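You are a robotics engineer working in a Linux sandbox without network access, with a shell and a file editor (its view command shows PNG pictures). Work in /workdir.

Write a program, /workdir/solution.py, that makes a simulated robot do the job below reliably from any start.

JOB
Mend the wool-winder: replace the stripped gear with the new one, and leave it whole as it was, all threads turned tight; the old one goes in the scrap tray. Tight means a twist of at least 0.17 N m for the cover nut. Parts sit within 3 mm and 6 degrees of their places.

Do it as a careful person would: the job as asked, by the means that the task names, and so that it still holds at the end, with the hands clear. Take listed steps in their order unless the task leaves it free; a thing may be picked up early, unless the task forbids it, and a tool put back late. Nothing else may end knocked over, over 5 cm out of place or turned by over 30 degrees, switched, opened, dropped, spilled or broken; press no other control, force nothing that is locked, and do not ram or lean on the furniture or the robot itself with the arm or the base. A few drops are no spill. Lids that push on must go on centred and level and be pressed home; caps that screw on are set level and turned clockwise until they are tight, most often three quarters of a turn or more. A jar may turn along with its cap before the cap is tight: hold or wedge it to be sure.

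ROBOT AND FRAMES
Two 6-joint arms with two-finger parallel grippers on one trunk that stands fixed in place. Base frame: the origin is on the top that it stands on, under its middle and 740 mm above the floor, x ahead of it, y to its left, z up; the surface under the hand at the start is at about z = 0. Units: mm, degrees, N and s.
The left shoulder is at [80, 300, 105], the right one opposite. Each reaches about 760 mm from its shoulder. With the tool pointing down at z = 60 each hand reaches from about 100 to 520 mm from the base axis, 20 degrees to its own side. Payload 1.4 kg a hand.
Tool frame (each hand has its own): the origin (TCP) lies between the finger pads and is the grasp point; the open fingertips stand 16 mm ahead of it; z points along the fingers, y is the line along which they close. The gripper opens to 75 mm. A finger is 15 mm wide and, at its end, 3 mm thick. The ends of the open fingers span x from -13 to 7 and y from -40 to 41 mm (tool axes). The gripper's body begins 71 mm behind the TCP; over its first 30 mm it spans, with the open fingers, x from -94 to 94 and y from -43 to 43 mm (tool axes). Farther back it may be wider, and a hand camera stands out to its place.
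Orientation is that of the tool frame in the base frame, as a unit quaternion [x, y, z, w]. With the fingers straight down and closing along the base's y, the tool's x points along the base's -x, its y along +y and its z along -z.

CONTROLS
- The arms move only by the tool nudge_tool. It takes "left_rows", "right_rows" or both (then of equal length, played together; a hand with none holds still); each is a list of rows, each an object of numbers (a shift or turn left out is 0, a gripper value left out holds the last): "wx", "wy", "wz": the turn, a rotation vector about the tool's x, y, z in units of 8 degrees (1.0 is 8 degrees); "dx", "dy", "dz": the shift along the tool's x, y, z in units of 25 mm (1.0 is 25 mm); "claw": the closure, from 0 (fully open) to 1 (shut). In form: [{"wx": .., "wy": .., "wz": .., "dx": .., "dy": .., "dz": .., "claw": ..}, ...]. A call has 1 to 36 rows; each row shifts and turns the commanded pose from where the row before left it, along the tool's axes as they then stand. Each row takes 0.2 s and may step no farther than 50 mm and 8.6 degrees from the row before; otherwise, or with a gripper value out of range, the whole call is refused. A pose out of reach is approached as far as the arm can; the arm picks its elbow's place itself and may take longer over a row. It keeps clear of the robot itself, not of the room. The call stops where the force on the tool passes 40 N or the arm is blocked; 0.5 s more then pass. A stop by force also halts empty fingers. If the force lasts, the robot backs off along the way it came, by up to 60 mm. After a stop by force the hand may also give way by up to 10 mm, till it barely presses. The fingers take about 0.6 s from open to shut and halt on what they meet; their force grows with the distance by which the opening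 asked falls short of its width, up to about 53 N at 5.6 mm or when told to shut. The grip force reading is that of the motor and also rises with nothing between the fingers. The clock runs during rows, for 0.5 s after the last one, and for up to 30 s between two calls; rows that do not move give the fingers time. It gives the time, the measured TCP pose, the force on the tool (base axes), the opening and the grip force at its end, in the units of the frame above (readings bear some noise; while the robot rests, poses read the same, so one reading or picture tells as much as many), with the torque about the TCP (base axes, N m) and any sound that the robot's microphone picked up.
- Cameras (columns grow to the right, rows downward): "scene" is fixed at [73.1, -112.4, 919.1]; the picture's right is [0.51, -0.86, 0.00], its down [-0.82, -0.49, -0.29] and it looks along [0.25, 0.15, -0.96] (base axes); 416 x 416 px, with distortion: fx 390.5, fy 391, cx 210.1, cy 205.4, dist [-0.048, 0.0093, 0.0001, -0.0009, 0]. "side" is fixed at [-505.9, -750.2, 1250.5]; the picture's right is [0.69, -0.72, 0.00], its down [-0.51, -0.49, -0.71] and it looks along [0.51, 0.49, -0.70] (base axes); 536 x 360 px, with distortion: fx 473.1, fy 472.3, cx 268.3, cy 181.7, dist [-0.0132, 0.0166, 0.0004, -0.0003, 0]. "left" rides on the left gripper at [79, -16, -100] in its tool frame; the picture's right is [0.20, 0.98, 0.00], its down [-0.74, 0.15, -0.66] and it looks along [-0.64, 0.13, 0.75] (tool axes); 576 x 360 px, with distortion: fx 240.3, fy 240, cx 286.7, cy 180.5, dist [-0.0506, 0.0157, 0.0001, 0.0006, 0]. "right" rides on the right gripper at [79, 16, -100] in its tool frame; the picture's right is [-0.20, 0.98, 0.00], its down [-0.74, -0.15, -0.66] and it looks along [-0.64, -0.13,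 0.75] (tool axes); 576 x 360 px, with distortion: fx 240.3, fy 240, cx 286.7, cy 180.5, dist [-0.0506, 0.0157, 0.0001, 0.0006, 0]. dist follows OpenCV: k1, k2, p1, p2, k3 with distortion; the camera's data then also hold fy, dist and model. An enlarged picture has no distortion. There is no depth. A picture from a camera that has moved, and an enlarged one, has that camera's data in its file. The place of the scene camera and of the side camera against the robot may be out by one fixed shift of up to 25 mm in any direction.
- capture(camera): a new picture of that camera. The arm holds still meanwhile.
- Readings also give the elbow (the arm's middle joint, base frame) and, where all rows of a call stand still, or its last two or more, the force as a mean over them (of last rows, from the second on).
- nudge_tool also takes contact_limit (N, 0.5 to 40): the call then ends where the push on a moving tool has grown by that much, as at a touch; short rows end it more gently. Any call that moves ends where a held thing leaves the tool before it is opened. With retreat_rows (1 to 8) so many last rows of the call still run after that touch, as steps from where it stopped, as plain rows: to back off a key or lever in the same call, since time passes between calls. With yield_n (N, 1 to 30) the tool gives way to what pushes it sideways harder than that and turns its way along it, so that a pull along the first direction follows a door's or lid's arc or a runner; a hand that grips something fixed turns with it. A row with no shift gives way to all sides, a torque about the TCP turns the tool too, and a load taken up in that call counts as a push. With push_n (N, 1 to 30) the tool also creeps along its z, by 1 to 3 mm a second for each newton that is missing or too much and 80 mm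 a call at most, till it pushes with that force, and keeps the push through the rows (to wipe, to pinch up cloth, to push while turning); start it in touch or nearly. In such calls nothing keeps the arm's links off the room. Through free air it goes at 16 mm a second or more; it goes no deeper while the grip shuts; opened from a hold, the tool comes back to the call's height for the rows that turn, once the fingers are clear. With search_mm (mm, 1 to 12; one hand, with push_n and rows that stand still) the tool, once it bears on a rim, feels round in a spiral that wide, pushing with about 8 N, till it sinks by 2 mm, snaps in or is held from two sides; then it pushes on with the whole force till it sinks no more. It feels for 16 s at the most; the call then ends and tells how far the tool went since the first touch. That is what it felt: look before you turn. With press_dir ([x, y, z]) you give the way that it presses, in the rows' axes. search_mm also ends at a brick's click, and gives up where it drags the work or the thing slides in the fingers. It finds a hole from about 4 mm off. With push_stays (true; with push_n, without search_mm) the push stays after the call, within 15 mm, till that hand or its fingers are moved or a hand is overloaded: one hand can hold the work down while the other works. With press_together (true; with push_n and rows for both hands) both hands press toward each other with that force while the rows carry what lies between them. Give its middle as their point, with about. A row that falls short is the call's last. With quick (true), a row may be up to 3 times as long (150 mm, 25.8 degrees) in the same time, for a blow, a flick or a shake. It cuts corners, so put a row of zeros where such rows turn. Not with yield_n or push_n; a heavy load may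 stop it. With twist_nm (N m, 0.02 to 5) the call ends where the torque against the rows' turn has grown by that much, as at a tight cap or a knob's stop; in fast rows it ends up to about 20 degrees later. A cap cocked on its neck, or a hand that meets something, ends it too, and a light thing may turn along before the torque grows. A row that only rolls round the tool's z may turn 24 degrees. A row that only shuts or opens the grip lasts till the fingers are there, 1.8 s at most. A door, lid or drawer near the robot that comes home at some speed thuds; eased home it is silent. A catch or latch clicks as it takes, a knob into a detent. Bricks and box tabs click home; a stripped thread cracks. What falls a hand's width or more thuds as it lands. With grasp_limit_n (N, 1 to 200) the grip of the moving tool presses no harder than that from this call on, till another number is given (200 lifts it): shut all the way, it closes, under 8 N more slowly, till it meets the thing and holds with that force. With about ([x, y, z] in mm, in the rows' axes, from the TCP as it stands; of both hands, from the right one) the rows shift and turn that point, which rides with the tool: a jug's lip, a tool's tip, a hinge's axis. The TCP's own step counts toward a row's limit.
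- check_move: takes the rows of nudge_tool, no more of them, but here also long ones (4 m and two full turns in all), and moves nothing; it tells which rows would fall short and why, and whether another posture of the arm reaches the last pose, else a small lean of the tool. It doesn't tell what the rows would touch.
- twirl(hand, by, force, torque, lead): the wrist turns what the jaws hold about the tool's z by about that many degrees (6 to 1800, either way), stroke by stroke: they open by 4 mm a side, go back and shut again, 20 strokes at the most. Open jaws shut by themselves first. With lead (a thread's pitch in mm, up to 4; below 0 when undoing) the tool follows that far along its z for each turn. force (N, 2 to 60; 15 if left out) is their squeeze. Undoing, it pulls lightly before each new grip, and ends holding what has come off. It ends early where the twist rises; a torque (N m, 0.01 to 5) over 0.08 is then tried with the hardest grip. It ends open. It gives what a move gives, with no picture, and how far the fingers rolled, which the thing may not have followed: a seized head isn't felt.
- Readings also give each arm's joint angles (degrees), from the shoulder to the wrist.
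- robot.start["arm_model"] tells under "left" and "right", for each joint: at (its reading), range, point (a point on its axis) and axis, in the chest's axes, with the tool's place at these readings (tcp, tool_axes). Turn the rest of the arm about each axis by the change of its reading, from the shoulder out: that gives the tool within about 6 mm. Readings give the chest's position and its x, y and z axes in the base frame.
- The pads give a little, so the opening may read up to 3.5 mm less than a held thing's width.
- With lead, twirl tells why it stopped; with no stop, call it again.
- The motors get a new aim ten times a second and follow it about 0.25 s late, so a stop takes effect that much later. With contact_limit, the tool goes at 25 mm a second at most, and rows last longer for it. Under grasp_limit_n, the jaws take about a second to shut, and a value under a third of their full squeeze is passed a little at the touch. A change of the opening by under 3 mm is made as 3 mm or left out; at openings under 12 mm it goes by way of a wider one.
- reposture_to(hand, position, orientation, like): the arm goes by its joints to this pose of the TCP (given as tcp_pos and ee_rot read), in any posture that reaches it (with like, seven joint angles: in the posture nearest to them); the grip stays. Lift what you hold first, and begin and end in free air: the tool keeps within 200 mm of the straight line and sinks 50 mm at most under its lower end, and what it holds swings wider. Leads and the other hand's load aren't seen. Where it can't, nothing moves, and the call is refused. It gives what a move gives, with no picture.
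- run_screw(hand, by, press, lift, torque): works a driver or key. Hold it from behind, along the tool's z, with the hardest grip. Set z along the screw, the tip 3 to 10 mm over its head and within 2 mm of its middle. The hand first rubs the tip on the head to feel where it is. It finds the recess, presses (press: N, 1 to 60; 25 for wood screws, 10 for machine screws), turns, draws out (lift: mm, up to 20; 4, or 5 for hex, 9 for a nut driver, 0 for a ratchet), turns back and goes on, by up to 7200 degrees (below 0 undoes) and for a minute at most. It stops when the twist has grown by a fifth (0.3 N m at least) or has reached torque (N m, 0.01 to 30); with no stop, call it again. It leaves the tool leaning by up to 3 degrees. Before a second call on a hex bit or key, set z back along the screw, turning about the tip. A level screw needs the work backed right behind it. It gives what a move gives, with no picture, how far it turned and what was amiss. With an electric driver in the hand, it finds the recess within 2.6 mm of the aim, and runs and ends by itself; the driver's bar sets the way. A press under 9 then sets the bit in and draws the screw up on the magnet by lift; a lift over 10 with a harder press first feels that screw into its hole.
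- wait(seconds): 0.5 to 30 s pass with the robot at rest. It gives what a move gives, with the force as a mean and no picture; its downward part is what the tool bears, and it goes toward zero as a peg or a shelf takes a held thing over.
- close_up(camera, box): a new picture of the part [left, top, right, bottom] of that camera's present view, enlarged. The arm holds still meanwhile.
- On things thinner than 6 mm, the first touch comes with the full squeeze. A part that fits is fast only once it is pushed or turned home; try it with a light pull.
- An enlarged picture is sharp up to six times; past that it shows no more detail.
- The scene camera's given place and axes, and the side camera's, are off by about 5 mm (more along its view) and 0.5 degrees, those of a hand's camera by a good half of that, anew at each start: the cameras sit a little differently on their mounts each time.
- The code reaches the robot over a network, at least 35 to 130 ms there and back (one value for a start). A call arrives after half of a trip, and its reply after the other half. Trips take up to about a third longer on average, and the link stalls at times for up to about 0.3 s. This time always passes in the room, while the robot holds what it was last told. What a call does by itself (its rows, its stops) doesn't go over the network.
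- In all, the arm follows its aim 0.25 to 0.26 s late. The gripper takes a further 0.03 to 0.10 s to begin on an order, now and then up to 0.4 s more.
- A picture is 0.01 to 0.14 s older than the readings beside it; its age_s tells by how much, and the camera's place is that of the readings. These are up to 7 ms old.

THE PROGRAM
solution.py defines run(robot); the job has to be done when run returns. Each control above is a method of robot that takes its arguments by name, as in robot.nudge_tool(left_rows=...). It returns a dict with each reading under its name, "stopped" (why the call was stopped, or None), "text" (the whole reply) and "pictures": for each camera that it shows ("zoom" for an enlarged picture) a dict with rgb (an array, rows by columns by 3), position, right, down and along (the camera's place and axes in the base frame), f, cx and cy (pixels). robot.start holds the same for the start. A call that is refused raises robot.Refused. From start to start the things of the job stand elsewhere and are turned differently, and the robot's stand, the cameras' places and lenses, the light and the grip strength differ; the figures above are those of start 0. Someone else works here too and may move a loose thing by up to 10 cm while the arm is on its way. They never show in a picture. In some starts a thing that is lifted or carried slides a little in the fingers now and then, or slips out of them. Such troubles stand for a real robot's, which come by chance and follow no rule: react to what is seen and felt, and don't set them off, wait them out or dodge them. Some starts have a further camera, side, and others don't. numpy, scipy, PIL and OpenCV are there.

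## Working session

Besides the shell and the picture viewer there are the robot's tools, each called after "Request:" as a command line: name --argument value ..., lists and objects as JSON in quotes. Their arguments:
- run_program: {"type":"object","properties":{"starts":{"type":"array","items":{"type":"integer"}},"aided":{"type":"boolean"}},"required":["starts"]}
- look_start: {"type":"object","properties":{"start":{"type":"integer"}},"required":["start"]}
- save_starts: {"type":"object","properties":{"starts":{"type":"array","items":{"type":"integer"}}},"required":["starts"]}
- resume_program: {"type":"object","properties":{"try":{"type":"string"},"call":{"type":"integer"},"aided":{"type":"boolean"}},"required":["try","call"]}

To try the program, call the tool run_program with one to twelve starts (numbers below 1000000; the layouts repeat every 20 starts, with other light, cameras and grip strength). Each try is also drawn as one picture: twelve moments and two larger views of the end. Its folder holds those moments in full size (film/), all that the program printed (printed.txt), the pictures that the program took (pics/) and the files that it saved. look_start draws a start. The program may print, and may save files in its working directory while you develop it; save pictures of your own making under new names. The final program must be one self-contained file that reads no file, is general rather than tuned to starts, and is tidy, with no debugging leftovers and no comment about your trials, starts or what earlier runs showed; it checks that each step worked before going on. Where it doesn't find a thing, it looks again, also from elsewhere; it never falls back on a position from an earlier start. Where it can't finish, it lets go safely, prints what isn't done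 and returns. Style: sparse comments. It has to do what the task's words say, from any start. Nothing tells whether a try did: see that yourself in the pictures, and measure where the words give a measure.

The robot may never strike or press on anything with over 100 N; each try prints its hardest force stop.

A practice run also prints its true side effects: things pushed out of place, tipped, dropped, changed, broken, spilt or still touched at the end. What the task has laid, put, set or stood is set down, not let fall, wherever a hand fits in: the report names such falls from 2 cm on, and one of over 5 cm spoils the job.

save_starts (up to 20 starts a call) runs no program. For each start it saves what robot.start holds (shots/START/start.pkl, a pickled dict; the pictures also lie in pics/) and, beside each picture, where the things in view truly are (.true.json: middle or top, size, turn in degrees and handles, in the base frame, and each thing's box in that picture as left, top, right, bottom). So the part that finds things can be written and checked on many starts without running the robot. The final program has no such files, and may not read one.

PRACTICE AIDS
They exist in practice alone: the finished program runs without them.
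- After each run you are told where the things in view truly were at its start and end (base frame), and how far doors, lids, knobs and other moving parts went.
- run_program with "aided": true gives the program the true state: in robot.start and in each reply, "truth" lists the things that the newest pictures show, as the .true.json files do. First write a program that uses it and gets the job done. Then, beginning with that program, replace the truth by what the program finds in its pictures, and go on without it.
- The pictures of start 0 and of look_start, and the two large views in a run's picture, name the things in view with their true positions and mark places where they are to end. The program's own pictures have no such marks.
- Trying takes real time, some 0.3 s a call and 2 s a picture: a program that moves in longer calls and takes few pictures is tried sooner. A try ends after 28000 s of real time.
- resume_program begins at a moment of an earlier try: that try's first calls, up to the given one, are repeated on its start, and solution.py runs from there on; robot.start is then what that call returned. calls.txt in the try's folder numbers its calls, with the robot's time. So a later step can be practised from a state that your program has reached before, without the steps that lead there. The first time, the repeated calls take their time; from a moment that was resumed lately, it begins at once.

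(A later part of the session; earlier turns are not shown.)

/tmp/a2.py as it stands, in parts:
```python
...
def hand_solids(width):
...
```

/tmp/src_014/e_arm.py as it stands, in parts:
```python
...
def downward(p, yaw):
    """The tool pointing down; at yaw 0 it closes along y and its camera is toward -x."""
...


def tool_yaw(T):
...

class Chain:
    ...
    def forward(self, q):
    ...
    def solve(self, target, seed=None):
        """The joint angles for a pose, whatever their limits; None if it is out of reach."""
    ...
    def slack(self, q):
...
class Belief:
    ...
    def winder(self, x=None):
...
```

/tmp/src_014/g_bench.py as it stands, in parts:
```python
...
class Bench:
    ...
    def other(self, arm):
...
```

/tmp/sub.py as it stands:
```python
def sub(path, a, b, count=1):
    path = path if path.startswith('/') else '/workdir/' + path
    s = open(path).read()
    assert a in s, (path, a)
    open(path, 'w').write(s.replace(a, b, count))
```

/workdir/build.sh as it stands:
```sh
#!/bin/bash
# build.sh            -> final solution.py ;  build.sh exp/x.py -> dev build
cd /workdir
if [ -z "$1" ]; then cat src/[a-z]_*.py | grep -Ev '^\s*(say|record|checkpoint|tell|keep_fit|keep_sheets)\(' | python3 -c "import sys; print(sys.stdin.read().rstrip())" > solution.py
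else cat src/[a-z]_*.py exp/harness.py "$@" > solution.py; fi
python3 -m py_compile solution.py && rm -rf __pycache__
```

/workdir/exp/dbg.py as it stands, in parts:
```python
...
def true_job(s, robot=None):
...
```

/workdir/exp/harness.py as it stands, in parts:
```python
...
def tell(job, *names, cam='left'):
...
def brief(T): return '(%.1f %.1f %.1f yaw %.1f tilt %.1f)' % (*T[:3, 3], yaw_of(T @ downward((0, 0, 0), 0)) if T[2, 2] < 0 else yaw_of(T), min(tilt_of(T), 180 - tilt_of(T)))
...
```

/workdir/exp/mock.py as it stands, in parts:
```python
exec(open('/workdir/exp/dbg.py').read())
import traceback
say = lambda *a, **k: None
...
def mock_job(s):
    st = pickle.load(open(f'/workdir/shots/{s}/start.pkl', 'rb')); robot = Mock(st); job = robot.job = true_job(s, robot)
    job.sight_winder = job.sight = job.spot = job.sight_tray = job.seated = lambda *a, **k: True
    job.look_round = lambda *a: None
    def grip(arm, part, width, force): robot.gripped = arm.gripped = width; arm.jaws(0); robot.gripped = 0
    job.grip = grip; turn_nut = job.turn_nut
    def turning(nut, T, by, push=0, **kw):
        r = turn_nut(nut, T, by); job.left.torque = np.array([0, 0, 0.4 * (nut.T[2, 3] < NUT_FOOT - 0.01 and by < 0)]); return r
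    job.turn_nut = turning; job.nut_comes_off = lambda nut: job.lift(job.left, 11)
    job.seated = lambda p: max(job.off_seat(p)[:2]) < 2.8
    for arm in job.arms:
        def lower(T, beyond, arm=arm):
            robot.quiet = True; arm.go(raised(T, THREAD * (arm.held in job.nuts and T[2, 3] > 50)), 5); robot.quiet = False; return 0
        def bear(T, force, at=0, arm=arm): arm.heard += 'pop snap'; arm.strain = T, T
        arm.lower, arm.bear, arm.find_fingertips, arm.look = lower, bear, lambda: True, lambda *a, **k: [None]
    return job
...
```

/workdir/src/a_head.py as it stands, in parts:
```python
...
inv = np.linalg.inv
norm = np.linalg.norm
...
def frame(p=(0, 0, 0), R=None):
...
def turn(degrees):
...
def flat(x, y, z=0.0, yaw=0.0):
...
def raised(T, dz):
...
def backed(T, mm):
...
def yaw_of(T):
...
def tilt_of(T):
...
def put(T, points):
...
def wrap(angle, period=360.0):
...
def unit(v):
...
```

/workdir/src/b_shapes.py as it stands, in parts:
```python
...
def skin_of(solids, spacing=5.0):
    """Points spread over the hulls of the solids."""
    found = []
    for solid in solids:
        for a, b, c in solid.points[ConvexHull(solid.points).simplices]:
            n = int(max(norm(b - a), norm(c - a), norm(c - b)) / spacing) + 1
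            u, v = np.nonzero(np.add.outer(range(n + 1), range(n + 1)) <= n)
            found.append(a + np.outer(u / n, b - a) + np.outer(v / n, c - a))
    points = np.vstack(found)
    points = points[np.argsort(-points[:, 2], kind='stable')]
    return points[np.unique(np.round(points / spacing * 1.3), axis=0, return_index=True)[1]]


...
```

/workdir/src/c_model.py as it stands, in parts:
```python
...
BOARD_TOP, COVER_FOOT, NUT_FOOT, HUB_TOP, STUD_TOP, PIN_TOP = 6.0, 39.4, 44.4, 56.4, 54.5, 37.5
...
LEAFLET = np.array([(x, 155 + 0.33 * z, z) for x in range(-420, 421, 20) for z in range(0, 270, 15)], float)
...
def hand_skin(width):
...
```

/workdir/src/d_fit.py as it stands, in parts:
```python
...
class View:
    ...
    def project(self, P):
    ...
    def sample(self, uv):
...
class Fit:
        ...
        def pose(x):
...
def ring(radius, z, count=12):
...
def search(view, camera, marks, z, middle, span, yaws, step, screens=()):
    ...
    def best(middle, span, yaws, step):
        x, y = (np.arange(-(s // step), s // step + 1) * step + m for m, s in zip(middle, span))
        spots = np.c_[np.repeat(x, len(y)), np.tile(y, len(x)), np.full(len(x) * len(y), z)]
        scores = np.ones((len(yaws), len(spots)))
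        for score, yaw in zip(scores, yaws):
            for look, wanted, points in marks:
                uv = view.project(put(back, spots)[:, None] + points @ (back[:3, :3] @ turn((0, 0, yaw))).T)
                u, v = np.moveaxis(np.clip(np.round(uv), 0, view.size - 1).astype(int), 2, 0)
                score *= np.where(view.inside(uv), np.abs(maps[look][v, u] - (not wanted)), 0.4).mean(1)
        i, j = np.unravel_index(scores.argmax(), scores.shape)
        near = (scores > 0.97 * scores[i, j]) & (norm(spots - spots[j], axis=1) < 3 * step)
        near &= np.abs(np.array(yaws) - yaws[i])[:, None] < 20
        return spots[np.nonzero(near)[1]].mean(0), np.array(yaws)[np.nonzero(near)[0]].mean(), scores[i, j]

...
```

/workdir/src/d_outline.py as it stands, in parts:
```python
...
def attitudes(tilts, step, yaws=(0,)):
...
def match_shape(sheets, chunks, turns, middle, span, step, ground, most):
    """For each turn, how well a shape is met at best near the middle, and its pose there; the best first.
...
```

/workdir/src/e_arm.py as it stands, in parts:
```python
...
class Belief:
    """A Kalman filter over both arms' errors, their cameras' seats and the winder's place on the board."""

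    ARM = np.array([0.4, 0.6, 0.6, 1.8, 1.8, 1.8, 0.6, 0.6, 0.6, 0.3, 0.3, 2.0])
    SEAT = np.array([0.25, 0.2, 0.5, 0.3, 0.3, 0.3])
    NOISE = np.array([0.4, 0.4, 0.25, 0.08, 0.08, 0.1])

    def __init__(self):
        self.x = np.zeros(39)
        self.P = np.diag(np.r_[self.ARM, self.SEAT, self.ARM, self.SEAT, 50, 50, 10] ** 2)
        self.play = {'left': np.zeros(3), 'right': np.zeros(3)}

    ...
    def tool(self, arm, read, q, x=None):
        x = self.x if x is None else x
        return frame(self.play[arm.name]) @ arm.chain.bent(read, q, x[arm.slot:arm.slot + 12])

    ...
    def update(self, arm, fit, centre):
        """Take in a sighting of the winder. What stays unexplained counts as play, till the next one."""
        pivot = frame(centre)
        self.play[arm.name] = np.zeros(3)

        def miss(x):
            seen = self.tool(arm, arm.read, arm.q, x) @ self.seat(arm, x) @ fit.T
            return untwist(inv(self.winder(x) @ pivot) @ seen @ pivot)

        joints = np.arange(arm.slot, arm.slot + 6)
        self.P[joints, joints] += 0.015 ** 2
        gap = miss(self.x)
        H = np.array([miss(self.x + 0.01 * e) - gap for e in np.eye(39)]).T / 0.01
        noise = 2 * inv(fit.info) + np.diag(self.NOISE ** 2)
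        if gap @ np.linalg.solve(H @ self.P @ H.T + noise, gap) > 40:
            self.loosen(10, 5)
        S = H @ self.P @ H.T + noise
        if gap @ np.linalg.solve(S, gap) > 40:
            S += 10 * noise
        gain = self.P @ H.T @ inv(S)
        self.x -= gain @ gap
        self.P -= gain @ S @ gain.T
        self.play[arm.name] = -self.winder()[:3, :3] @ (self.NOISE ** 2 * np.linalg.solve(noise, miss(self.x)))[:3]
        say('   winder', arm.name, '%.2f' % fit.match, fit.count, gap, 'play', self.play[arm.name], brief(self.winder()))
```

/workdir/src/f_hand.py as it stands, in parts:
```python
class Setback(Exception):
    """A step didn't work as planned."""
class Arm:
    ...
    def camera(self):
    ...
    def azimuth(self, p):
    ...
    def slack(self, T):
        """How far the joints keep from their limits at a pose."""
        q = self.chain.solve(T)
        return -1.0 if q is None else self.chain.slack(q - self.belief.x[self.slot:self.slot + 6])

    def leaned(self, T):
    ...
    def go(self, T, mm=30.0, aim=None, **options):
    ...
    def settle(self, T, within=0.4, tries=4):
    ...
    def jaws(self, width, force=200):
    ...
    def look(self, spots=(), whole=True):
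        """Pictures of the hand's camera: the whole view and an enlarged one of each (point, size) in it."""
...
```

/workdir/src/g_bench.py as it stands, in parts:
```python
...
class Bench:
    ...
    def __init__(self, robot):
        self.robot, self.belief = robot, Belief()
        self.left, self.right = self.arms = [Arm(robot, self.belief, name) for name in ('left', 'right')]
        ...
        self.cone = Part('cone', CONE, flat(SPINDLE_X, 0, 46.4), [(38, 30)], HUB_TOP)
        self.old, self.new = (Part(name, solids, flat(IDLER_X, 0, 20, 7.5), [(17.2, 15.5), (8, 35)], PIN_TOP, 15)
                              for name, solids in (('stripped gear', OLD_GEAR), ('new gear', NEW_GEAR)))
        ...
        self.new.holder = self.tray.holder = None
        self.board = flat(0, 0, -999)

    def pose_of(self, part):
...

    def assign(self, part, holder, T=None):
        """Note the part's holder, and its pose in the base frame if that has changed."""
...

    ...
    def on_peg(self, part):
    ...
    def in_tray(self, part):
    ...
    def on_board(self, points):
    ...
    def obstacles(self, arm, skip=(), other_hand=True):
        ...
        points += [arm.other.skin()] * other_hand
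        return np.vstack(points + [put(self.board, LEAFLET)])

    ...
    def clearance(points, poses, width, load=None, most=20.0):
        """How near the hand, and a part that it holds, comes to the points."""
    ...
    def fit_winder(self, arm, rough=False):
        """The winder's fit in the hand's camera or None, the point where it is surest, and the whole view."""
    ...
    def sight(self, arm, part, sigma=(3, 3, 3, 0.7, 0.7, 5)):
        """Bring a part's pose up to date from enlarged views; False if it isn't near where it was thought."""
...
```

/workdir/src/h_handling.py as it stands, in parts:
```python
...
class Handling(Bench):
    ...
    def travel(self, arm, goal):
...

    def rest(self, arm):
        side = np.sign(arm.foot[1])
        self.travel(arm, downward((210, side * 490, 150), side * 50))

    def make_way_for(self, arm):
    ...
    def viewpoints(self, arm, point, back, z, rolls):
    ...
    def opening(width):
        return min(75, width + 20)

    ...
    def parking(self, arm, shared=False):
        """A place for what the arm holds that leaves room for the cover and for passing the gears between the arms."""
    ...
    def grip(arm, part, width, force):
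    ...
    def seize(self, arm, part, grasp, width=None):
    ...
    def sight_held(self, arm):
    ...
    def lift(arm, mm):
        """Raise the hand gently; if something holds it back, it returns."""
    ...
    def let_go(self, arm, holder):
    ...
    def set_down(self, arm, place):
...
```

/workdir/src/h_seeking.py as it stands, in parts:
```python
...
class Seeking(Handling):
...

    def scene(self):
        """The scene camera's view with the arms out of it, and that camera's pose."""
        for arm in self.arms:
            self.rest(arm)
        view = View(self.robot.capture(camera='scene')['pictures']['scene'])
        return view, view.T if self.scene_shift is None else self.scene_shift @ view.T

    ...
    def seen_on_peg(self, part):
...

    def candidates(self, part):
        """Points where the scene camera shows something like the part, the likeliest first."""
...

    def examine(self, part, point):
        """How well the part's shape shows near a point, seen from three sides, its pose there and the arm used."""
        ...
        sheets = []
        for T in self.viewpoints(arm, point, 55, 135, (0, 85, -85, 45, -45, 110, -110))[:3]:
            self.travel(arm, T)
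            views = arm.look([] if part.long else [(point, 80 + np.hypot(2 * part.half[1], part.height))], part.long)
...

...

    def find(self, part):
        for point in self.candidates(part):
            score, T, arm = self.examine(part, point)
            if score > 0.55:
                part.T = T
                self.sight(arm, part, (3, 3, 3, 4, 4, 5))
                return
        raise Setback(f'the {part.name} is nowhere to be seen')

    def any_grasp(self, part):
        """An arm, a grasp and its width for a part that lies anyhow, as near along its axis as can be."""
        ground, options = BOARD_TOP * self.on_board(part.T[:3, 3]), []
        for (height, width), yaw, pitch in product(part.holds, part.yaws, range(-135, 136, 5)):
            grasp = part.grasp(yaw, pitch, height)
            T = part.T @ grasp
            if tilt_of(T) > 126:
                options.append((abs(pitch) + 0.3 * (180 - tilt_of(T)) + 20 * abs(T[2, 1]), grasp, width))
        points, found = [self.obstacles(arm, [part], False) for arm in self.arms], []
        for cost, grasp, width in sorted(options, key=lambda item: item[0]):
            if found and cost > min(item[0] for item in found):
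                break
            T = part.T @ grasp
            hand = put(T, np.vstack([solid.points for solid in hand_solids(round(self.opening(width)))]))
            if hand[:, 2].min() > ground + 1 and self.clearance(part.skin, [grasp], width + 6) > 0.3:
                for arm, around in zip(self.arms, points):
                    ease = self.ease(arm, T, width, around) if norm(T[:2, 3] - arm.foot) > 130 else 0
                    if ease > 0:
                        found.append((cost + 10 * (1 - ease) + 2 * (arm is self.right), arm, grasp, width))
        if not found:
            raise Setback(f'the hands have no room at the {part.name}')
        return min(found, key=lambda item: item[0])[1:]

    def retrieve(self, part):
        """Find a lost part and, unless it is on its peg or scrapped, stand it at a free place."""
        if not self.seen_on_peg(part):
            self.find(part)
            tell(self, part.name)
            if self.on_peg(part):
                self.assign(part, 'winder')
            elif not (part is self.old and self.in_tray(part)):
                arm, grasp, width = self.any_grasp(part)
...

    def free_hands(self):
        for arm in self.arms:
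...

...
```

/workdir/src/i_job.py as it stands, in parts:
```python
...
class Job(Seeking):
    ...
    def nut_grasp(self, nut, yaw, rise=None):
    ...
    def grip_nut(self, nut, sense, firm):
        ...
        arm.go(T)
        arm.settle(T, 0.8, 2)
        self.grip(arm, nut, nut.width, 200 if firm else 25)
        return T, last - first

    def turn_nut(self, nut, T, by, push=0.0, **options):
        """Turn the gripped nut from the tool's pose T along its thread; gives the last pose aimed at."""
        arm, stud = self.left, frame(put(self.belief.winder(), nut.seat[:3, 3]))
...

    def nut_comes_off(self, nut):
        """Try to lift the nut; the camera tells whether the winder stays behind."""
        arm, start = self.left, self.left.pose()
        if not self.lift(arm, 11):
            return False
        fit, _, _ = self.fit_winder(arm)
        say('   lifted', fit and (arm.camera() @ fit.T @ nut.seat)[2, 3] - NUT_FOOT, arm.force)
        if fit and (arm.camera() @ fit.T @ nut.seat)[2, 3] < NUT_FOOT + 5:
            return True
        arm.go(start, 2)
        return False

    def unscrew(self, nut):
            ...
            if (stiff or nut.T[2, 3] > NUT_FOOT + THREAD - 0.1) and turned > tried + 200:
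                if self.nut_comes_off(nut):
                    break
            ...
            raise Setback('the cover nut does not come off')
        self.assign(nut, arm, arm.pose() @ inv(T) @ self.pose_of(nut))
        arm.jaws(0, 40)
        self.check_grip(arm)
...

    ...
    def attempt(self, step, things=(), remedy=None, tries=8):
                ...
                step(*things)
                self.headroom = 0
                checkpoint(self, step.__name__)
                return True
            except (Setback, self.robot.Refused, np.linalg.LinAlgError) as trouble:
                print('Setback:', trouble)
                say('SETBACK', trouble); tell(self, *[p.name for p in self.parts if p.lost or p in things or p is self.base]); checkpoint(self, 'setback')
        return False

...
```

View /workdir/pics/m.png

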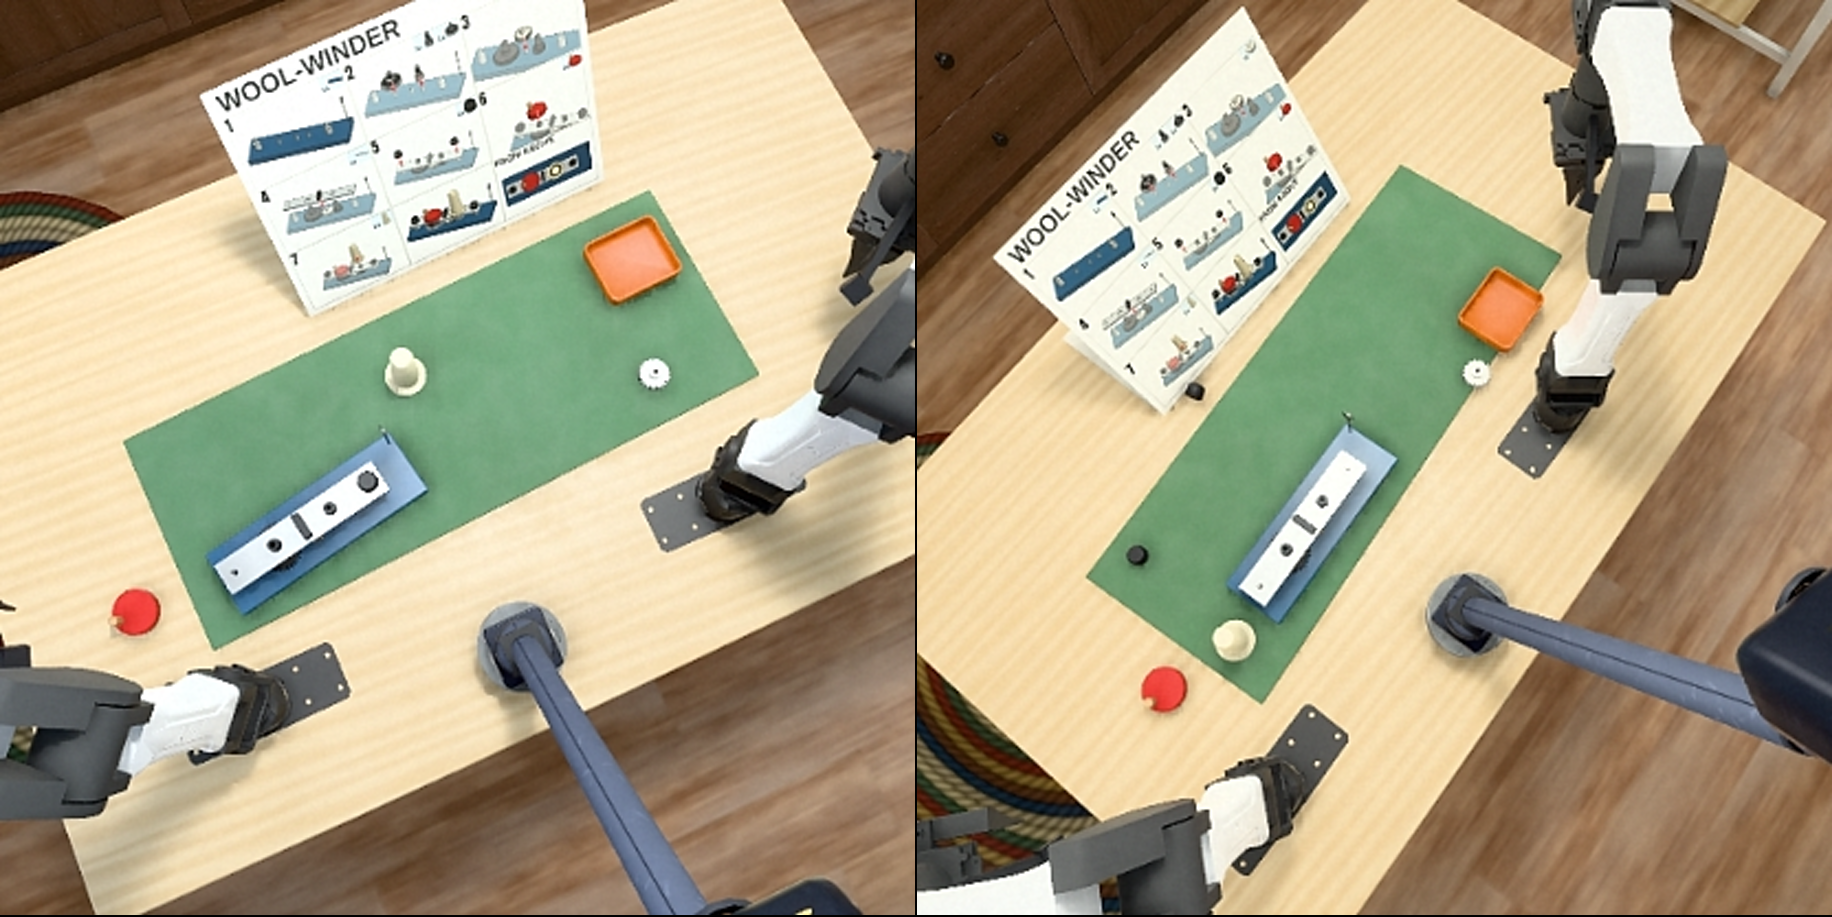

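```bash
cd /workdir && cp -r src /tmp/src_015 && cat > /tmp/ed5.py <<'E'
import sys; sys.path.insert(0,'/tmp')
from sub import sub
# 1
sub('src/d_fit.py','near = (scores > 0.97','near = (scores >= 0.97')
sub('src/i_job.py','except (Setback, self.robot.Refused, np.linalg.LinAlgError) as trouble:','except (Setback, self.robot.Refused, ArithmeticError, ValueError, IndexError) as trouble:')
sub('src/i_job.py',"say('SETBACK', trouble);","say('SETBACK', trouble, '' if isinstance(trouble, Setback) else __import__('traceback').format_exc());")
# 2
sub('src/i_job.py','''    def nut_comes_off(self, nut):
        """Try to lift the nut; the camera tells whether the winder stays behind."""
        arm, start = self.left, self.left.pose()
        if not self.lift(arm, 11):
            return False
        fit, _, _ = self.fit_winder(arm)
        say('   lifted', fit and (arm.camera() @ fit.T @ nut.seat)[2, 3] - NUT_FOOT, arm.force)
        if fit and (arm.camera() @ fit.T @ nut.seat)[2, 3] < NUT_FOOT + 5:
            return True
        arm.go(start, 2)
        return False
''','''    def nut_comes_off(self, nut, T):
        """Try to lift the nut from the tool's pose T; the camera tells whether the winder stays behind."""
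        arm, start, on_stud = self.left, self.left.pose(), nut.T
        self.assign(nut, arm, start @ inv(T) @ self.pose_of(nut))
        if self.lift(arm, 11):
            fit = self.fit_winder(arm)[0]
            say('   lifted', fit and (arm.camera() @ fit.T @ nut.seat)[2, 3] - NUT_FOOT, arm.force)
            if (arm.camera() @ fit.T @ nut.seat)[2, 3] < NUT_FOOT + 5 if fit else arm.force[2] > -3:
                return True
            arm.go(start, 2)
        self.assign(nut, 'winder', self.belief.winder() @ on_stud)
        return False
''')
sub('src/i_job.py','if self.nut_comes_off(nut):','if self.nut_comes_off(nut, T):')
sub('src/i_job.py','''        self.assign(nut, arm, arm.pose() @ inv(T) @ self.pose_of(nut))
        arm.jaws(0, 40)''','''        arm.jaws(0, 40)''')
sub('exp/mock.py','job.nut_comes_off = lambda nut: job.lift(job.left, 11)','job.nut_comes_off = lambda nut, T: job.assign(nut, job.left) or job.lift(job.left, 11)')
# 3
sub('src/h_handling.py','return min(75, width + 20)','return min(75, width + (14 if width < 20 else 20))')
sub('src/g_bench.py','[(17.2, 15.5), (8, 35)]','[(17.6, 15.5), (8, 35)]')
# 5
sub('src/b_shapes.py','''    """Points spread over the hulls of the solids."""
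    found = []
    for solid in solids:
        for a, b, c in solid.points[ConvexHull(solid.points).simplices]:''','''    """Points spread over the solids' surfaces."""
    found = []
    for chunk in [chunk for solid in solids for chunk in solid.chunks]:
        for a, b, c in chunk[ConvexHull(chunk).simplices]:''')
# 9
sub('src/e_arm.py','ARM = np.array([0.4, 0.6, 0.6, 1.8, 1.8, 1.8, 0.6, 0.6, 0.6, 0.3, 0.3, 2.0])','ARM = np.array([0.9, 0.6, 0.6, 2.2, 2.0, 2.2, 0.6, 0.6, 0.8, 0.3, 0.7, 2.0])')
sub('src/e_arm.py',"self.play = {'left': np.zeros(3), 'right': np.zeros(3)}","self.play = {}")
sub('src/e_arm.py',"frame(self.play[arm.name])","frame(self.play.get(arm.name, 0))")
sub('src/e_arm.py','''        pivot = frame(centre)
        self.play''','''        pivot, first = frame(centre), arm.name not in self.play
        self.play''')
sub('src/e_arm.py','if gap @ np.linalg.solve(H @ self.P @ H.T + noise, gap) > 40:','if not first and gap @ np.linalg.solve(H @ self.P @ H.T + noise, gap) > 40:')
E
python3 /tmp/ed5.py; cat > /tmp/g2.py <<'E'
exec(open('/workdir/exp/dbg.py').read())
job=true_job(15); G=pickle.load(open('/workdir/runs/016_start35/guard.pkl','rb'))
import re
rows=[]
for name,az,z,roll,res,t in G:
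    if not res.isdigit(): continue
    arm=job.left if name=='left' else job.right
    T=downward(put(flat(*arm.foot,z,az),(int(res)+2,0,0)),az+roll)
    q=arm.chain.solve(T)
    if q is None: continue
    _,axes,points=arm.chain.forward(q)
    P=put(T,hand_skin(40))
    rows.append((az,z,roll,int(res),norm(P-points[1],axis=1).min(), norm(P-put(flat(*arm.foot,105,arm.azimuth(T[:3,3])),(20,0,0)),axis=1).min()))
R=np.array(rows); print(points[:3]); print(np.percentile(R[:,4],[0,10,50,75,90,100]),np.percentile(R[:,5],[0,10,50,75,90,100]))
print(R[np.argsort(-R[:,4])[:14]])
E
python3 /tmp/g2.py
```

```text
[[  60.1  -299.8    64.1 ]
 [  59.01 -279.83  105.  ]
 [  67.83 -443.47  311.99]]
[ 7.28 36.91 56.78 60.96 69.37 89.16] [ 7.19 33.73 54.82 61.13 67.9  90.33]
[[  70.     30.    110.    165.     89.16   90.33]
 [  70.     30.     80.    155.     88.81   87.81]
 [ -80.     30.     80.    155.     88.81   87.81]
 [ -80.     65.     80.    150.     85.91   84.89]
 [ -80.     65.    -80.    150.     85.9    84.89]
 [ -80.     30.    110.    160.     84.49   85.63]
 [  70.     30.   -110.    155.     79.77   80.91]
 [  70.     30.    -80.    145.     78.98   77.83]
 [ -80.     65.    110.    150.     76.68   77.85]
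 [  70.     65.     80.    140.     76.17   74.99]
 [  70.     65.    -80.    140.     76.16   74.99]
 [  70.     65.     50.    140.     75.24   72.82]
 [ -80.     65.    -50.    140.     75.23   72.82]
 [  70.     65.   -110.    145.     72.1    73.16]]
```

```bash
cd /workdir && cat > /tmp/ed6.py <<'E'
import sys; sys.path.insert(0,'/tmp')
from sub import sub
sub('src/e_arm.py','''        """How far the joints keep from their limits at a pose."""
        q = self.chain.solve(T)
        return -1.0 if q is None else self.chain.slack(q - self.belief.x[self.slot:self.slot + 6])
''','''        """How far, at a pose, the joints keep from their limits and the hand from the shoulder."""
        q = self.chain.solve(T)
        if q is None:
            return -1.0
        shoulder = put(inv(T), self.chain.forward(q)[2][1])
        return min(self.chain.slack(q - self.belief.x[self.slot:self.slot + 6]),
                   norm(hand_skin(40) - shoulder, axis=1).min() - 62)
''')
sub('src/i_job.py','''        arm.settle(T, 0.8, 2)
        self.grip(arm''','''        arm.settle(T, 0.8, 2)
        first = np.mean(self.span) + wrap(tool_yaw(arm.pose()) - np.mean(self.span))
        T = self.nut_grasp(nut, first)
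        if norm((arm.pose() - T)[:3, 3]) > 4 or abs(last - first) < 15:
            raise Setback('the hand does not get round the cover nut')
        self.grip(arm''')
# leaflet leeway
sub('src/g_bench.py',"        self.board = flat(0, 0, -999)\n","        self.board, self.leeway = flat(0, 0, -999), 0\n")
sub('src/g_bench.py',"return np.vstack(points + [put(self.board, LEAFLET)])","return np.vstack(points + [put(self.board, LEAFLET + (0, self.leeway, 0))])")
sub('src/g_bench.py','''    def assign(self''','''    def middle_of(self, part):
        return put(self.pose_of(part), (0, 0, part.height / 2))

    def assign(self''')
sub('src/h_seeking.py','''    def scene(self):
        """The scene camera's view with the arms out of it, and that camera's pose."""
        for arm in self.arms:
            self.rest(arm)
''','''    def scene(self, inward=False):
        """The scene camera's view with the arms swung out, or in, and that camera's pose."""
        for arm in self.arms:
            self.rest(arm, inward)
''')
sub('src/h_handling.py','''    def rest(self, arm):
        side = np.sign(arm.foot[1])
        self.travel(arm, downward((210, side * 490, 150), side * 50))
''','''    def rest(self, arm, inward=False):
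        side, (x, y, yaw) = np.sign(arm.foot[1]), (270, 150, -35) if inward else (210, 490, 50)
        self.travel(arm, downward((x, side * y, 150 + 10 * inward), side * yaw))
''')
a=open('/workdir/src/h_seeking.py').read()
i,j=a.index('    def candidates'),a.index('    def examine')
a=a[:i]+'''    def twin_at(self, part, point):
        """Whether another part of the same shape is known to be there."""
        return any(norm((self.middle_of(other) - point)[:2]) < 20 for other in self.parts
                   if other is not part and not other.lost and other.holds == part.holds)

    def candidates(self, part, scene):
        """Points where the scene camera shows something like the part, the likeliest first."""
        sheet, found = self.sheet(*scene, part, self.board[:3, 3]), []
        turns = attitudes([0], 20, range(0, 180, 10)) if part.long else attitudes((0, 95), 20)
        for x, y in product(range(-480, 481, 80), range(-170, 151, 80)):
            middle = put(self.board, (x, y, 25))
            score, _, spot = match_shape([sheet], part.chunks, turns, middle, (40, 40, 24), 4, BOARD_TOP, 45)[0]
            if not self.twin_at(part, spot) and min(norm(spot[:2] - arm.foot) for arm in self.arms) > 65:
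                found.append((score - max(0, norm(spot[:2] - part.T[:2, 3]) - 150) / 700, spot))
        say('   candidates', [('%.2f' % s, p) for s, p in sorted(found, key=lambda item: -item[0])[:4]])
        return [spot for _, spot in sorted(found, key=lambda item: -item[0])[:4]]

'''+a[j:]
i,j=a.index('    def find(self'),a.index('    def free_hands')
a=a[:i]+'''    def find(self, part):
        last, tried = part.T, []
        for inward in (False, True):
            for point in self.candidates(part, self.scene(inward)) + [self.middle_of(part)]:
                if all(norm((point - other)[:2]) > 25 for other in tried):
                    tried.append(point)
                    score, T, arm = self.examine(part, point)
                    part.T = T @ self.reversal(part) if part in self.nuts and T[:3, 2] @ last[:3, 2] < 0 else T
                    if (score > 0.55 and not self.twin_at(part, self.middle_of(part))
                            and (self.sight(arm, part, (3, 3, 3, 4, 4, 5)) or score > 0.9)):
                        return
                    part.T = last
        raise Setback(f'the {part.name} is nowhere to be seen')

    @staticmethod
    def reversal(part):
        return frame((0, 0, part.height), turn((180, 0, 0)))

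    def tell_ends(self, arm, part):
        """A nut has much the same shape both ways up, but only its lower end has a hole."""
        T = inv(arm.camera()) @ self.pose_of(part)
        facing = unit(inv(T)[:3, 3] - (0, 0, part.height / 2))[2]
        if part in self.nuts and abs(facing) > 0.4:
            view = arm.look([(self.middle_of(part), 40)])[-1]
            centre, rim = (np.median(view.sample(view.project(put(T, ring(radius, part.height * (facing > 0))))[None]))
                           for radius in (1.2, 6.5))
            say('   ends', facing, centre, rim)
            if (centre < 0.7 * rim) == (facing > 0):
                part.T = part.T @ self.reversal(part)

    def any_grasp(self, part):
        """An arm, a grasp and its width for a part that lies anyhow, as near along its axis as can be; or None."""
        ground = BOARD_TOP * self.on_board(part.T[:3, 3])
        options = [(abs(pitch), part.grasp(yaw, pitch, height), width)
                   for (height, width), yaw, pitch in product(part.holds, part.yaws, range(-135, 136, 5))]
        if part in self.nuts:
            options += [(150, flat(0, 0, part.height / 2, yaw) @ frame(R=turn((side, 0, 0))) @ downward((0, 0, 10), 0),
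                         part.height) for yaw, side in product(part.yaws, (-90, 90))]
        options = [(cost + 0.3 * (180 - tilt_of(part.T @ grasp)) + 20 * abs((part.T @ grasp)[2, 1]), grasp, width)
                   for cost, grasp, width in options if tilt_of(part.T @ grasp) > 126]
        points, found = [self.obstacles(arm, [part], False) for arm in self.arms], []
        for cost, grasp, width in sorted(options, key=lambda item: item[0]):
            if found and cost > min(item[0] for item in found):
                break
            T = part.T @ grasp
            hand = put(T, np.vstack([solid.points for solid in hand_solids(round(self.opening(width)))]))
            if hand[:, 2].min() > ground + 1 and self.clearance(part.skin, [grasp], width + 6) > 0.3:
                for arm, around in zip(self.arms, points):
                    ease = self.ease(arm, T, width, around) if norm(T[:2, 3] - arm.foot) > 100 else 0
                    if ease > 0:
                        found.append((cost + 10 * (1 - ease) + 2 * (arm is self.right), arm, grasp, width))
        return min(found, key=lambda item: item[0])[1:] if found else None

    def fetch(self, part):
        """Take up a part as it lies and stand it at a free place. The leaflet stands no nearer than what lies before it."""
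        self.leeway = np.clip(put(inv(self.board) @ part.T, part.skin)[:, 1].max() + 15 - LEAFLET[0, 1], 0, 60)
        found = self.any_grasp(part)
        if found is None:
            raise Setback(f'the hands have no room at the {part.name}')
        arm, grasp, width = found
        say('   fetch', arm.name, 'pitch %.0f' % (180 - tilt_of(grasp)), brief(part.T @ grasp), width)
        self.make_way_for(arm)
        self.seize(arm, part, grasp, width)
        if not self.lift(arm, 20):
            self.let_go(arm, None)
            raise Setback(f'the {part.name} is caught')
        if self.sight_held(arm):
            self.tell_ends(arm, part)
        self.set_down(arm, self.parking(arm))
        self.tell_ends(arm, part)
        part.lost = tilt_of(part.T) > 90
        if part.lost:
            raise Setback(f'the {part.name} stands upside down')
        if part is self.cone:
            part.T = flat(*part.T[:3, 3], yaw_of(self.belief.winder()))

    def retrieve(self, part):
        """Find a lost part and, unless it is on its peg or scrapped, fetch it."""
        if not self.seen_on_peg(part):
            self.find(part)
            tell(self, part.name)
            if self.on_peg(part):
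                self.assign(part, 'winder')
            elif not (part is self.old and self.in_tray(part)):
                self.fetch(part)
        part.lost = False

'''+a[j:]
open('/workdir/src/h_seeking.py','w').write(a)
sub('src/h_seeking.py','''        for T in self.viewpoints(arm, point, 55, 135, (0, 85, -85, 45, -45, 110, -110))[:3]:
''','''        for T in (self.viewpoints(arm, point, 55, 135, (0, 85, -85, 45, -45, 110, -110))
                  + self.viewpoints(arm, point, 120, 135, (40, -40, 0)))[:3]:
''')
sub('src/i_job.py','self.headroom = 0\n','self.headroom = self.leeway = 0\n')
E
python3 /tmp/ed6.py; ./build.sh exp/full.py; cat /tmp/a2.py /tmp/a3.py | head -70
```

```text
exec(open('/workdir/exp/dbg.py').read())
@lru_cache(None)
def hand_solids(width):
    cuts = [(16, -6, 7, 3), (-20, -38, 9, 12), (-40, -60, 10, 21), (-53, -92, 11, 28), (-72, -92, 12, 28)]
    return finger_slices(width, cuts) + [Block((-95, -48, -95), (12, 48, -71), None),
                                         Block((-100, -38, -215), (-8, 38, -95), None),
                                         Block((-8, -34, -135), (100, 34, -82), None)]
for s in range(20):
    job=true_job(s); W=job.belief.winder()
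    job.cone.holder=job.wheel.holder=None; job.cone.T=job.wheel.T=flat(0,900)
    out=[]
    for nut in job.nuts:
      for arm in job.arms:
        p=put(W@nut.seat,(0,0,24)); pts=job.obstacles(arm,[nut],False); best=[];span=[]
        for yaw in arm.azimuth(p)+np.arange(-120,121,4):
            T=downward(p,yaw)
            span=span+[yaw] if job.clearance(pts,[T],32)>5 and arm.slack(T)>3.5 else []
            best=max(best,span,key=len)
        out.append('%s r%3.0f %3d'%(arm.name[0],norm(p[:2]-arm.foot),4*len(best)-4))
    print(s,brief(W),out, job.left.foot)
import sys
exec(open('/workdir/exp/dbg.py').read())
for run in sys.argv[1:]:
    L=load_log(run); last={}; out=[]
    for l in L:
        tr=[t for t in l['rep'].get('truth') or [] if 'centre' in t]
        for t in tr:
            if t['name'] not in ('new gear','scrap tray','hand wheel','winding cone','gear cover','stripped gear'): continue
            k=t['name']; c=np.array(t['centre']); z=t['foot_top_z'][0]
            if k in last and norm(c-last[k][1])>5 and z<7 and last[k][2]<7: out.append('  %s %d->%d %s %s yaw %s->%s'%(k,last[k][0],l['n'],last[k][1],c,last[k][3],t['yaw']))
            last[k]=(l['n'],c,z,t['yaw'])
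    print('==',run); print('\n'.join(out))Traceback (most recent call last):
  File "/tmp/ed6.py", line 3, in <module>
    sub('src/e_arm.py','''        """How far the joints keep from their limits at a pose."""
    ~~~^^^^^^^^^^^^^^^^^^^^^^^^^^^^^^^^^^^^^^^^^^^^^^^^^^^^^^^^^^^^^^^^^^^^^^^^^^^^^^^^^^^^^
            q = self.chain.solve(T)
            ^^^^^^^^^^^^^^^^^^^^^^^
    ...<7 lines>...
                       norm(hand_skin(40) - shoulder, axis=1).min() - 62)
                       ^^^^^^^^^^^^^^^^^^^^^^^^^^^^^^^^^^^^^^^^^^^^^^^^^^
    ''')
    ^^^^
  File "/tmp/sub.py", line 4, in sub
    assert a in s, (path, a)
           ^^^^^^
AssertionError: ('/workdir/src/e_arm.py', '        """How far the joints keep from their limits at a pose."""\n        q = self.chain.solve(T)\n        return -1.0 if q is None else self.chain.slack(q - self.belief.x[self.slot:self.slot + 6])\n')
```

```bash
cd /workdir && grep -n "def slack" -A6 src/e_arm.py src/f_hand.py; grep -n "^class\|^def " src/e_arm.py src/f_hand.py | head -20
```

```text
src/e_arm.py:54:    def slack(self, q):
src/e_arm.py-55-        return float(np.minimum(q - self.limits[:, 0], self.limits[:, 1] - q).min())
src/e_arm.py-56-
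src/e_arm.py-57-    def bent(self, read, q, errors):
src/e_arm.py-58-        """Where the tool is when it reads so. errors: 6 joint offsets, 3 sags, the tilt and height of the foot."""
src/e_arm.py-59-        _, axes, points = self.forward(q)
src/e_arm.py-60-        angles = errors[:6].copy()
--
src/f_hand.py:47:    def slack(self, T):
src/f_hand.py-48-        """How far the joints keep from their limits at a pose."""
src/f_hand.py-49-        q = self.chain.solve(T)
src/f_hand.py-50-        return -1.0 if q is None else self.chain.slack(q - self.belief.x[self.slot:self.slot + 6])
src/f_hand.py-51-
src/f_hand.py-52-    def leaned(self, T):
src/f_hand.py-53-        """The pose, leaning outward as far as it has to for the wrist to get there."""
src/e_arm.py:7:def spin(axis, point, degrees):
src/e_arm.py:12:def downward(p, yaw):
src/e_arm.py:17:def tool_yaw(T):
src/e_arm.py:21:class Chain:
src/e_arm.py:68:class Belief:
src/f_hand.py:1:class Setback(Exception):
src/f_hand.py:5:class Arm:
```

```bash
cd /workdir && sed -i "0,/sub('src\/e_arm.py'/s//sub('src\/f_hand.py'/" /tmp/ed6.py && python3 /tmp/ed6.py && python3 - <<'E'
import sys; sys.path.insert(0,'/tmp')
from sub import sub
sub('src/h_seeking.py','''        """Take up a part as it lies and stand it at a free place. The leaflet stands no nearer than what lies before it."""
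''','''        """Take up a part as it lies and stand it at a free place. If it lies far off, the leaflet is farther still."""
''')
sub('src/h_seeking.py','''        if found is None:
            raise''','''        if found is None and tilt_of(part.T) < 8:
            return
        if found is None:
            raise''')
E
./build.sh exp/full.py; bash /tmp/dry.sh "0 2 4 6 8 10 12 14 16 18" "1 3 5 7 9 11 13 15 17 19"
```

```text
0 calls 572 t 1082 cpu 43 cone(370,372) wheel(250,338) nut(393,288) nut(416,215) cover(270,98) gear(232,-22) gear(373,-235)
    high {'conec': 68, 'wheelh': 76, 'nutc': 86, 'coverc': 70, 'gears': 67, 'gearn': 68} foot 167
2 calls 508 t 1026 cpu 44 cone(225,196) wheel(418,264) nut(323,290) nut(212,124) cover(379,61) gear(269,-69) gear(196,-122)
    high {'conec': 68, 'wheelh': 68, 'nutc': 68, 'coverc': 109, 'gears': 106, 'gearn': 106} foot 169
4 calls 544 t 1047 cpu 40 cone(202,34) wheel(230,263) nut(187,117) nut(404,89) cover(339,231) gear(241,-49) gear(161,-187)
    high {'conec': 68, 'wheelh': 76, 'nutc': 68, 'coverc': 70, 'gears': 67, 'gearn': 68} foot 132
6 calls 508 t 1022 cpu 42 cone(379,326) wheel(235,326) nut(223,242) nut(223,38) cover(343,194) gear(259,-34) gear(377,-281)
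    high {'conec': 68, 'wheelh': 76, 'nutc': 68, 'coverc': 70, 'gears': 67, 'gearn': 68} foot 150
8 calls 559 t 1051 cpu 41 cone(212,56) wheel(256,297) nut(210,140) nut(403,120) cover(352,287) gear(237,-27) gear(371,-249)
    high {'conec': 68, 'wheelh': 76, 'nutc': 68, 'coverc': 70, 'gears': 67, 'gearn': 68} foot 169
10 calls 532 t 1036 cpu 42 cone(207,63) wheel(396,333) nut(239,290) nut(277,25) cover(345,239) gear(216,-21) gear(354,-224)
    high {'conec': 68, 'wheelh': 68, 'nutc': 68, 'coverc': 70, 'gears': 67, 'gearn': 68} foot 167
12 calls 487 t 1019 cpu 43 cone(232,386) wheel(328,388) nut(257,327) nut(334,4) cover(247,182) gear(250,14) gear(352,-218)
    high {'conec': 92, 'wheelh': 76, 'nutc': 102, 'coverc': 70, 'gears': 67, 'gearn': 68} foot 167
14 calls 472 t 1030 cpu 47 cone(262,148) wheel(310,220) nut(394,196) nut(202,-104) cover(346,-20) gear(202,88) gear(223,-379)
    high {'conec': 68, 'wheelh': 76, 'nutc': 110, 'coverc': 70, 'gears': 67, 'gearn': 111} foot 162
16 calls 559 t 1053 cpu 42 cone(260,344) wheel(346,327) nut(377,246) nut(394,187) cover(232,112) gear(294,-51) gear(247,-243)
    high {'conec': 68, 'wheelh': 68, 'nutc': 70, 'coverc': 70, 'gears': 67, 'gearn': 68} foot 148
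18 calls 451 t 993 cpu 32 cone(335,402) wheel(228,396) nut(400,93) nut(368,19) cover(260,242) gear(310,-32) gear(225,-170)
    high {'conec': 92, 'wheelh': 76, 'nutc': 132, 'coverc': 70, 'gears': 67, 'gearn': 108} foot 166
1 calls 435 t 974 cpu 39 cone(230,354) wheel(327,413) nut(398,363) nut(213,55) cover(346,124) gear(355,-8) gear(363,-159)
    high {'conec': 68, 'wheelh': 76, 'nutc': 110, 'coverc': 110, 'gears': 67, 'gearn': 68} foot 153
3 calls 544 t 1061 cpu 45 cone(243,313) wheel(397,260) nut(314,287) nut(404,104) cover(223,98) gear(217,-70) gear(237,-188)
    high {'conec': 92, 'wheelh': 68, 'nutc': 68, 'coverc': 70, 'gears': 67, 'gearn': 68} foot 148
5 calls 531 t 1034 cpu 40 cone(234,378) wheel(330,366) nut(234,282) nut(174,18) cover(318,210) gear(174,78) gear(330,-229)
    high {'conec': 68, 'wheelh': 68, 'nutc': 68, 'coverc': 70, 'gears': 67, 'gearn': 68} foot 156
7 calls 274 t 538 cpu 26 cone(206,196) wheel(234,306) nut(361,207) nut(313,35) cover(331,121) gear(341,-23) gear(204,-367)
    high {'conec': 92, 'wheelh': 76, 'nutc': 62, 'coverc': 70, 'gears': 67} foot 139
     fit the new gear SETBACK the hand has no room at the new gear
9 calls 508 t 1033 cpu 45 cone(360,12) wheel(364,468) nut(253,388) nut(277,39) cover(368,228) gear(227,-19) gear(166,-118)
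    high {'conec': 107, 'wheelh': 76, 'nutc': 94, 'coverc': 70, 'gears': 107, 'gearn': 107} foot 191
11 calls 456 t 990 cpu 42 cone(239,294) wheel(321,403) nut(383,320) nut(205,209) cover(339,92) gear(221,-30) gear(324,-255)
    high {'conec': 68, 'wheelh': 76, 'nutc': 68, 'coverc': 110, 'gears': 107, 'gearn': 68} foot 155
13 calls 667 t 1128 cpu 46 cone(353,13) wheel(364,363) nut(292,370) nut(255,30) cover(315,203) gear(260,-41) gear(373,-257)
    high {'conec': 76, 'wheelh': 68, 'nutc': 110, 'coverc': 70, 'gears': 106, 'gearn': 108} foot 142
15 calls 744 t 1194 cpu 47 cone(355,-5) wheel(225,397) nut(363,296) nut(380,201) cover(308,197) gear(236,-35) gear(371,-324)
    high {'conec': 107, 'wheelh': 76, 'nutc': 68, 'coverc': 70, 'gears': 107, 'gearn': 107} foot 123
17 calls 507 t 1024 cpu 44 cone(205,177) wheel(397,181) nut(384,252) nut(194,117) cover(352,24) gear(246,-86) gear(310,-340)
    high {'conec': 68, 'wheelh': 68, 'nutc': 68, 'coverc': 109, 'gears': 106, 'gearn': 68} foot 166
19 calls 572 t 1080 cpu 42 cone(361,248) wheel(264,258) nut(422,189) nut(424,81) cover(256,78) gear(235,-90) gear(172,7)
    high {'conec': 99, 'wheelh': 76, 'nutc': 70, 'coverc': 70, 'gears': 67, 'gearn': 68} foot 182
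```

```bash
cd /workdir && cat > /tmp/g3.py <<'E'
exec(open('/workdir/exp/dbg.py').read())
for s in range(20):
    job=true_job(s); arm=job.right; p=job.new
    r=norm(p.T[:2,3]-arm.foot)
    pts=job.obstacles(arm,[p])
    e=[job.ease(arm,p.T@p.grasp(y),p.width,pts) for y in p.yaws]
    print(s,brief(p.T),'r %.0f az %.0f'%(r,arm.azimuth(p.T[:3,3])),'best ease %.2f'%max(e), sum(np.array(e)>0.5))
    if max(e)<0.9:
        for pitch in (0,-10,-20,10,20):
            print('  ',pitch,[(int(wrap(tool_yaw(p.T@p.grasp(y,pitch))-arm.azimuth(p.T[:3,3]))),int(job.clearance(pts,[backed(p.T@p.grasp(y,pitch),m) for m in (0,12,25)],30)),int(min(arm.slack(p.T@p.grasp(y,pitch)),arm.slack(raised(p.T@p.grasp(y,pitch),20))))) for y in p.yaws if abs(wrap(tool_yaw(p.T@p.grasp(y))-arm.azimuth(p.T[:3,3])))<120])
E
python3 /tmp/g3.py
```

```text
0 (222.0 -159.0 6.0 yaw -103.0 tilt 0.0) r 215 az 41 best ease 1.00 24
1 (249.0 -6.0 6.0 yaw 44.0 tilt 0.0) r 349 az 57 best ease 1.00 17
2 (248.0 -284.0 6.0 yaw 46.0 tilt 0.0) r 189 az 5 best ease 1.00 22
3 (227.0 -291.0 6.0 yaw -127.0 tilt 0.0) r 167 az 3 best ease 1.00 16
4 (259.0 -200.0 6.0 yaw 26.0 tilt 0.0) r 223 az 27 best ease 1.00 25
5 (202.0 -89.0 6.0 yaw 99.0 tilt 0.0) r 254 az 56 best ease 1.00 24
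6 (242.0 -216.0 6.0 yaw 160.0 tilt 0.0) r 200 az 25 best ease 1.00 24
7 (176.0 -272.0 6.0 yaw -119.0 tilt 0.0) r 119 az 14 best ease -1.69 0
   0 [(-112, 20, -19), (-102, 20, -13), (-92, 20, -9), (-82, 18, -9), (-72, 15, -11), (-62, 14, -9), (-52, 13, -12), (-42, 14, -24), (-32, 16, -37), (-22, 18, -49), (-12, 20, -50), (-2, 20, -50), (7, 19, -50), (17, 17, -50), (27, 18, -44), (37, 20, -30), (47, 20, -18), (57, 20, -8), (67, 20, -10), (77, 20, -10), (87, 20, -9), (97, 20, -11), (107, 20, -16), (117, 19, -23)]
   -10 [(-112, 20, -18), (-102, 20, -13), (-92, 20, -10), (-82, 20, -11), (-72, 18, -14), (-62, 16, -17), (-52, 16, -16), (-42, 16, -27), (-32, 17, -41), (-22, 20, -54), (-12, 20, -56), (-2, 20, -54), (7, 18, -55), (17, 16, -56), (27, 17, -49), (37, 18, -34), (47, 19, -21), (57, 20, -17), (67, 20, -16), (77, 20, -12), (87, 20, -10), (97, 20, -11), (107, 20, -15), (117, 18, -22)]
   -20 [(-112, 20, -16), (-102, 20, -12), (-92, 20, -10), (-82, 20, -11), (-72, 20, -16), (-62, 19, -22), (-52, 18, -27), (-42, 17, -30), (-32, 19, -43), (-22, 20, -57), (-12, 20, -56), (-2, 19, -56), (7, 16, -58), (17, 15, -58), (27, 16, -50), (37, 16, -37), (47, 17, -27), (57, 20, -25), (67, 20, -19), (77, 20, -13), (87, 20, -10), (97, 20, -10), (107, 19, -13), (117, 16, -19)]
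   10 [(-112, 15, -19), (-102, 18, -11), (-92, 16, -8), (-82, 13, -7), (-72, 11, -5), (-62, 10, -1), (-52, 11, -7), (-42, 12, -17), (-32, 13, -26), (-22, 16, -33), (-12, 20, -31), (-2, 20, -30), (7, 20, -30), (17, 18, -32), (27, 19, -31), (37, 20, -22), (47, 20, -12), (57, 20, -3), (67, 20, -3), (77, 20, -6), (87, 20, -7), (97, 20, -9), (107, 20, -15), (117, 20, -23)]
   20 [(-112, 9, -17), (-102, 11, -10), (-92, 10, -6), (-82, 8, -3), (-72, 7, 0), (-62, 7, 5), (-52, 7, 0), (-42, 8, -6), (-32, 10, -12), (-22, 13, -13), (-12, 19, -10), (-2, 20, -8), (7, 20, -8), (17, 19, -11), (27, 19, -13), (37, 19, -9), (47, 20, -3), (57, 20, 2), (67, 20, 3), (77, 20, -1), (87, 20, -5), (97, 20, -7), (107, 20, -13), (117, 19, -22)]
8 (203.0 -116.0 6.0 yaw 76.0 tilt 0.0) r 233 az 52 best ease 1.00 24
9 (264.0 -209.0 6.0 yaw -101.0 tilt 0.0) r 224 az 24 best ease 1.00 24
10 (233.0 -146.0 6.0 yaw -19.0 tilt 0.0) r 232 az 42 best ease 1.00 25
11 (211.0 -205.0 6.0 yaw -8.0 tilt 0.0) r 179 az 32 best ease 1.00 18
12 (186.0 -96.0 6.0 yaw -55.0 tilt 0.0) r 240 az 58 best ease 1.00 24
13 (198.0 12.0 6.0 yaw 102.0 tilt 0.0) r 341 az 66 best ease 1.00 16
14 (193.0 -165.0 6.0 yaw -178.0 tilt 0.0) r 190 az 45 best ease 1.00 17
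15 (228.0 -285.0 6.0 yaw -98.0 tilt 0.0) r 169 az 5 best ease 1.00 17
16 (211.0 -48.0 6.0 yaw -113.0 tilt 0.0) r 294 az 59 best ease 1.00 24
17 (168.0 32.0 6.0 yaw 48.0 tilt 0.0) r 349 az 72 best ease 1.00 13
18 (196.0 -53.0 6.0 yaw 147.0 tilt 0.0) r 282 az 61 best ease 1.00 24
19 (320.0 -195.0 6.0 yaw -105.0 tilt 0.0) r 280 az 22 best ease 1.00 18
```

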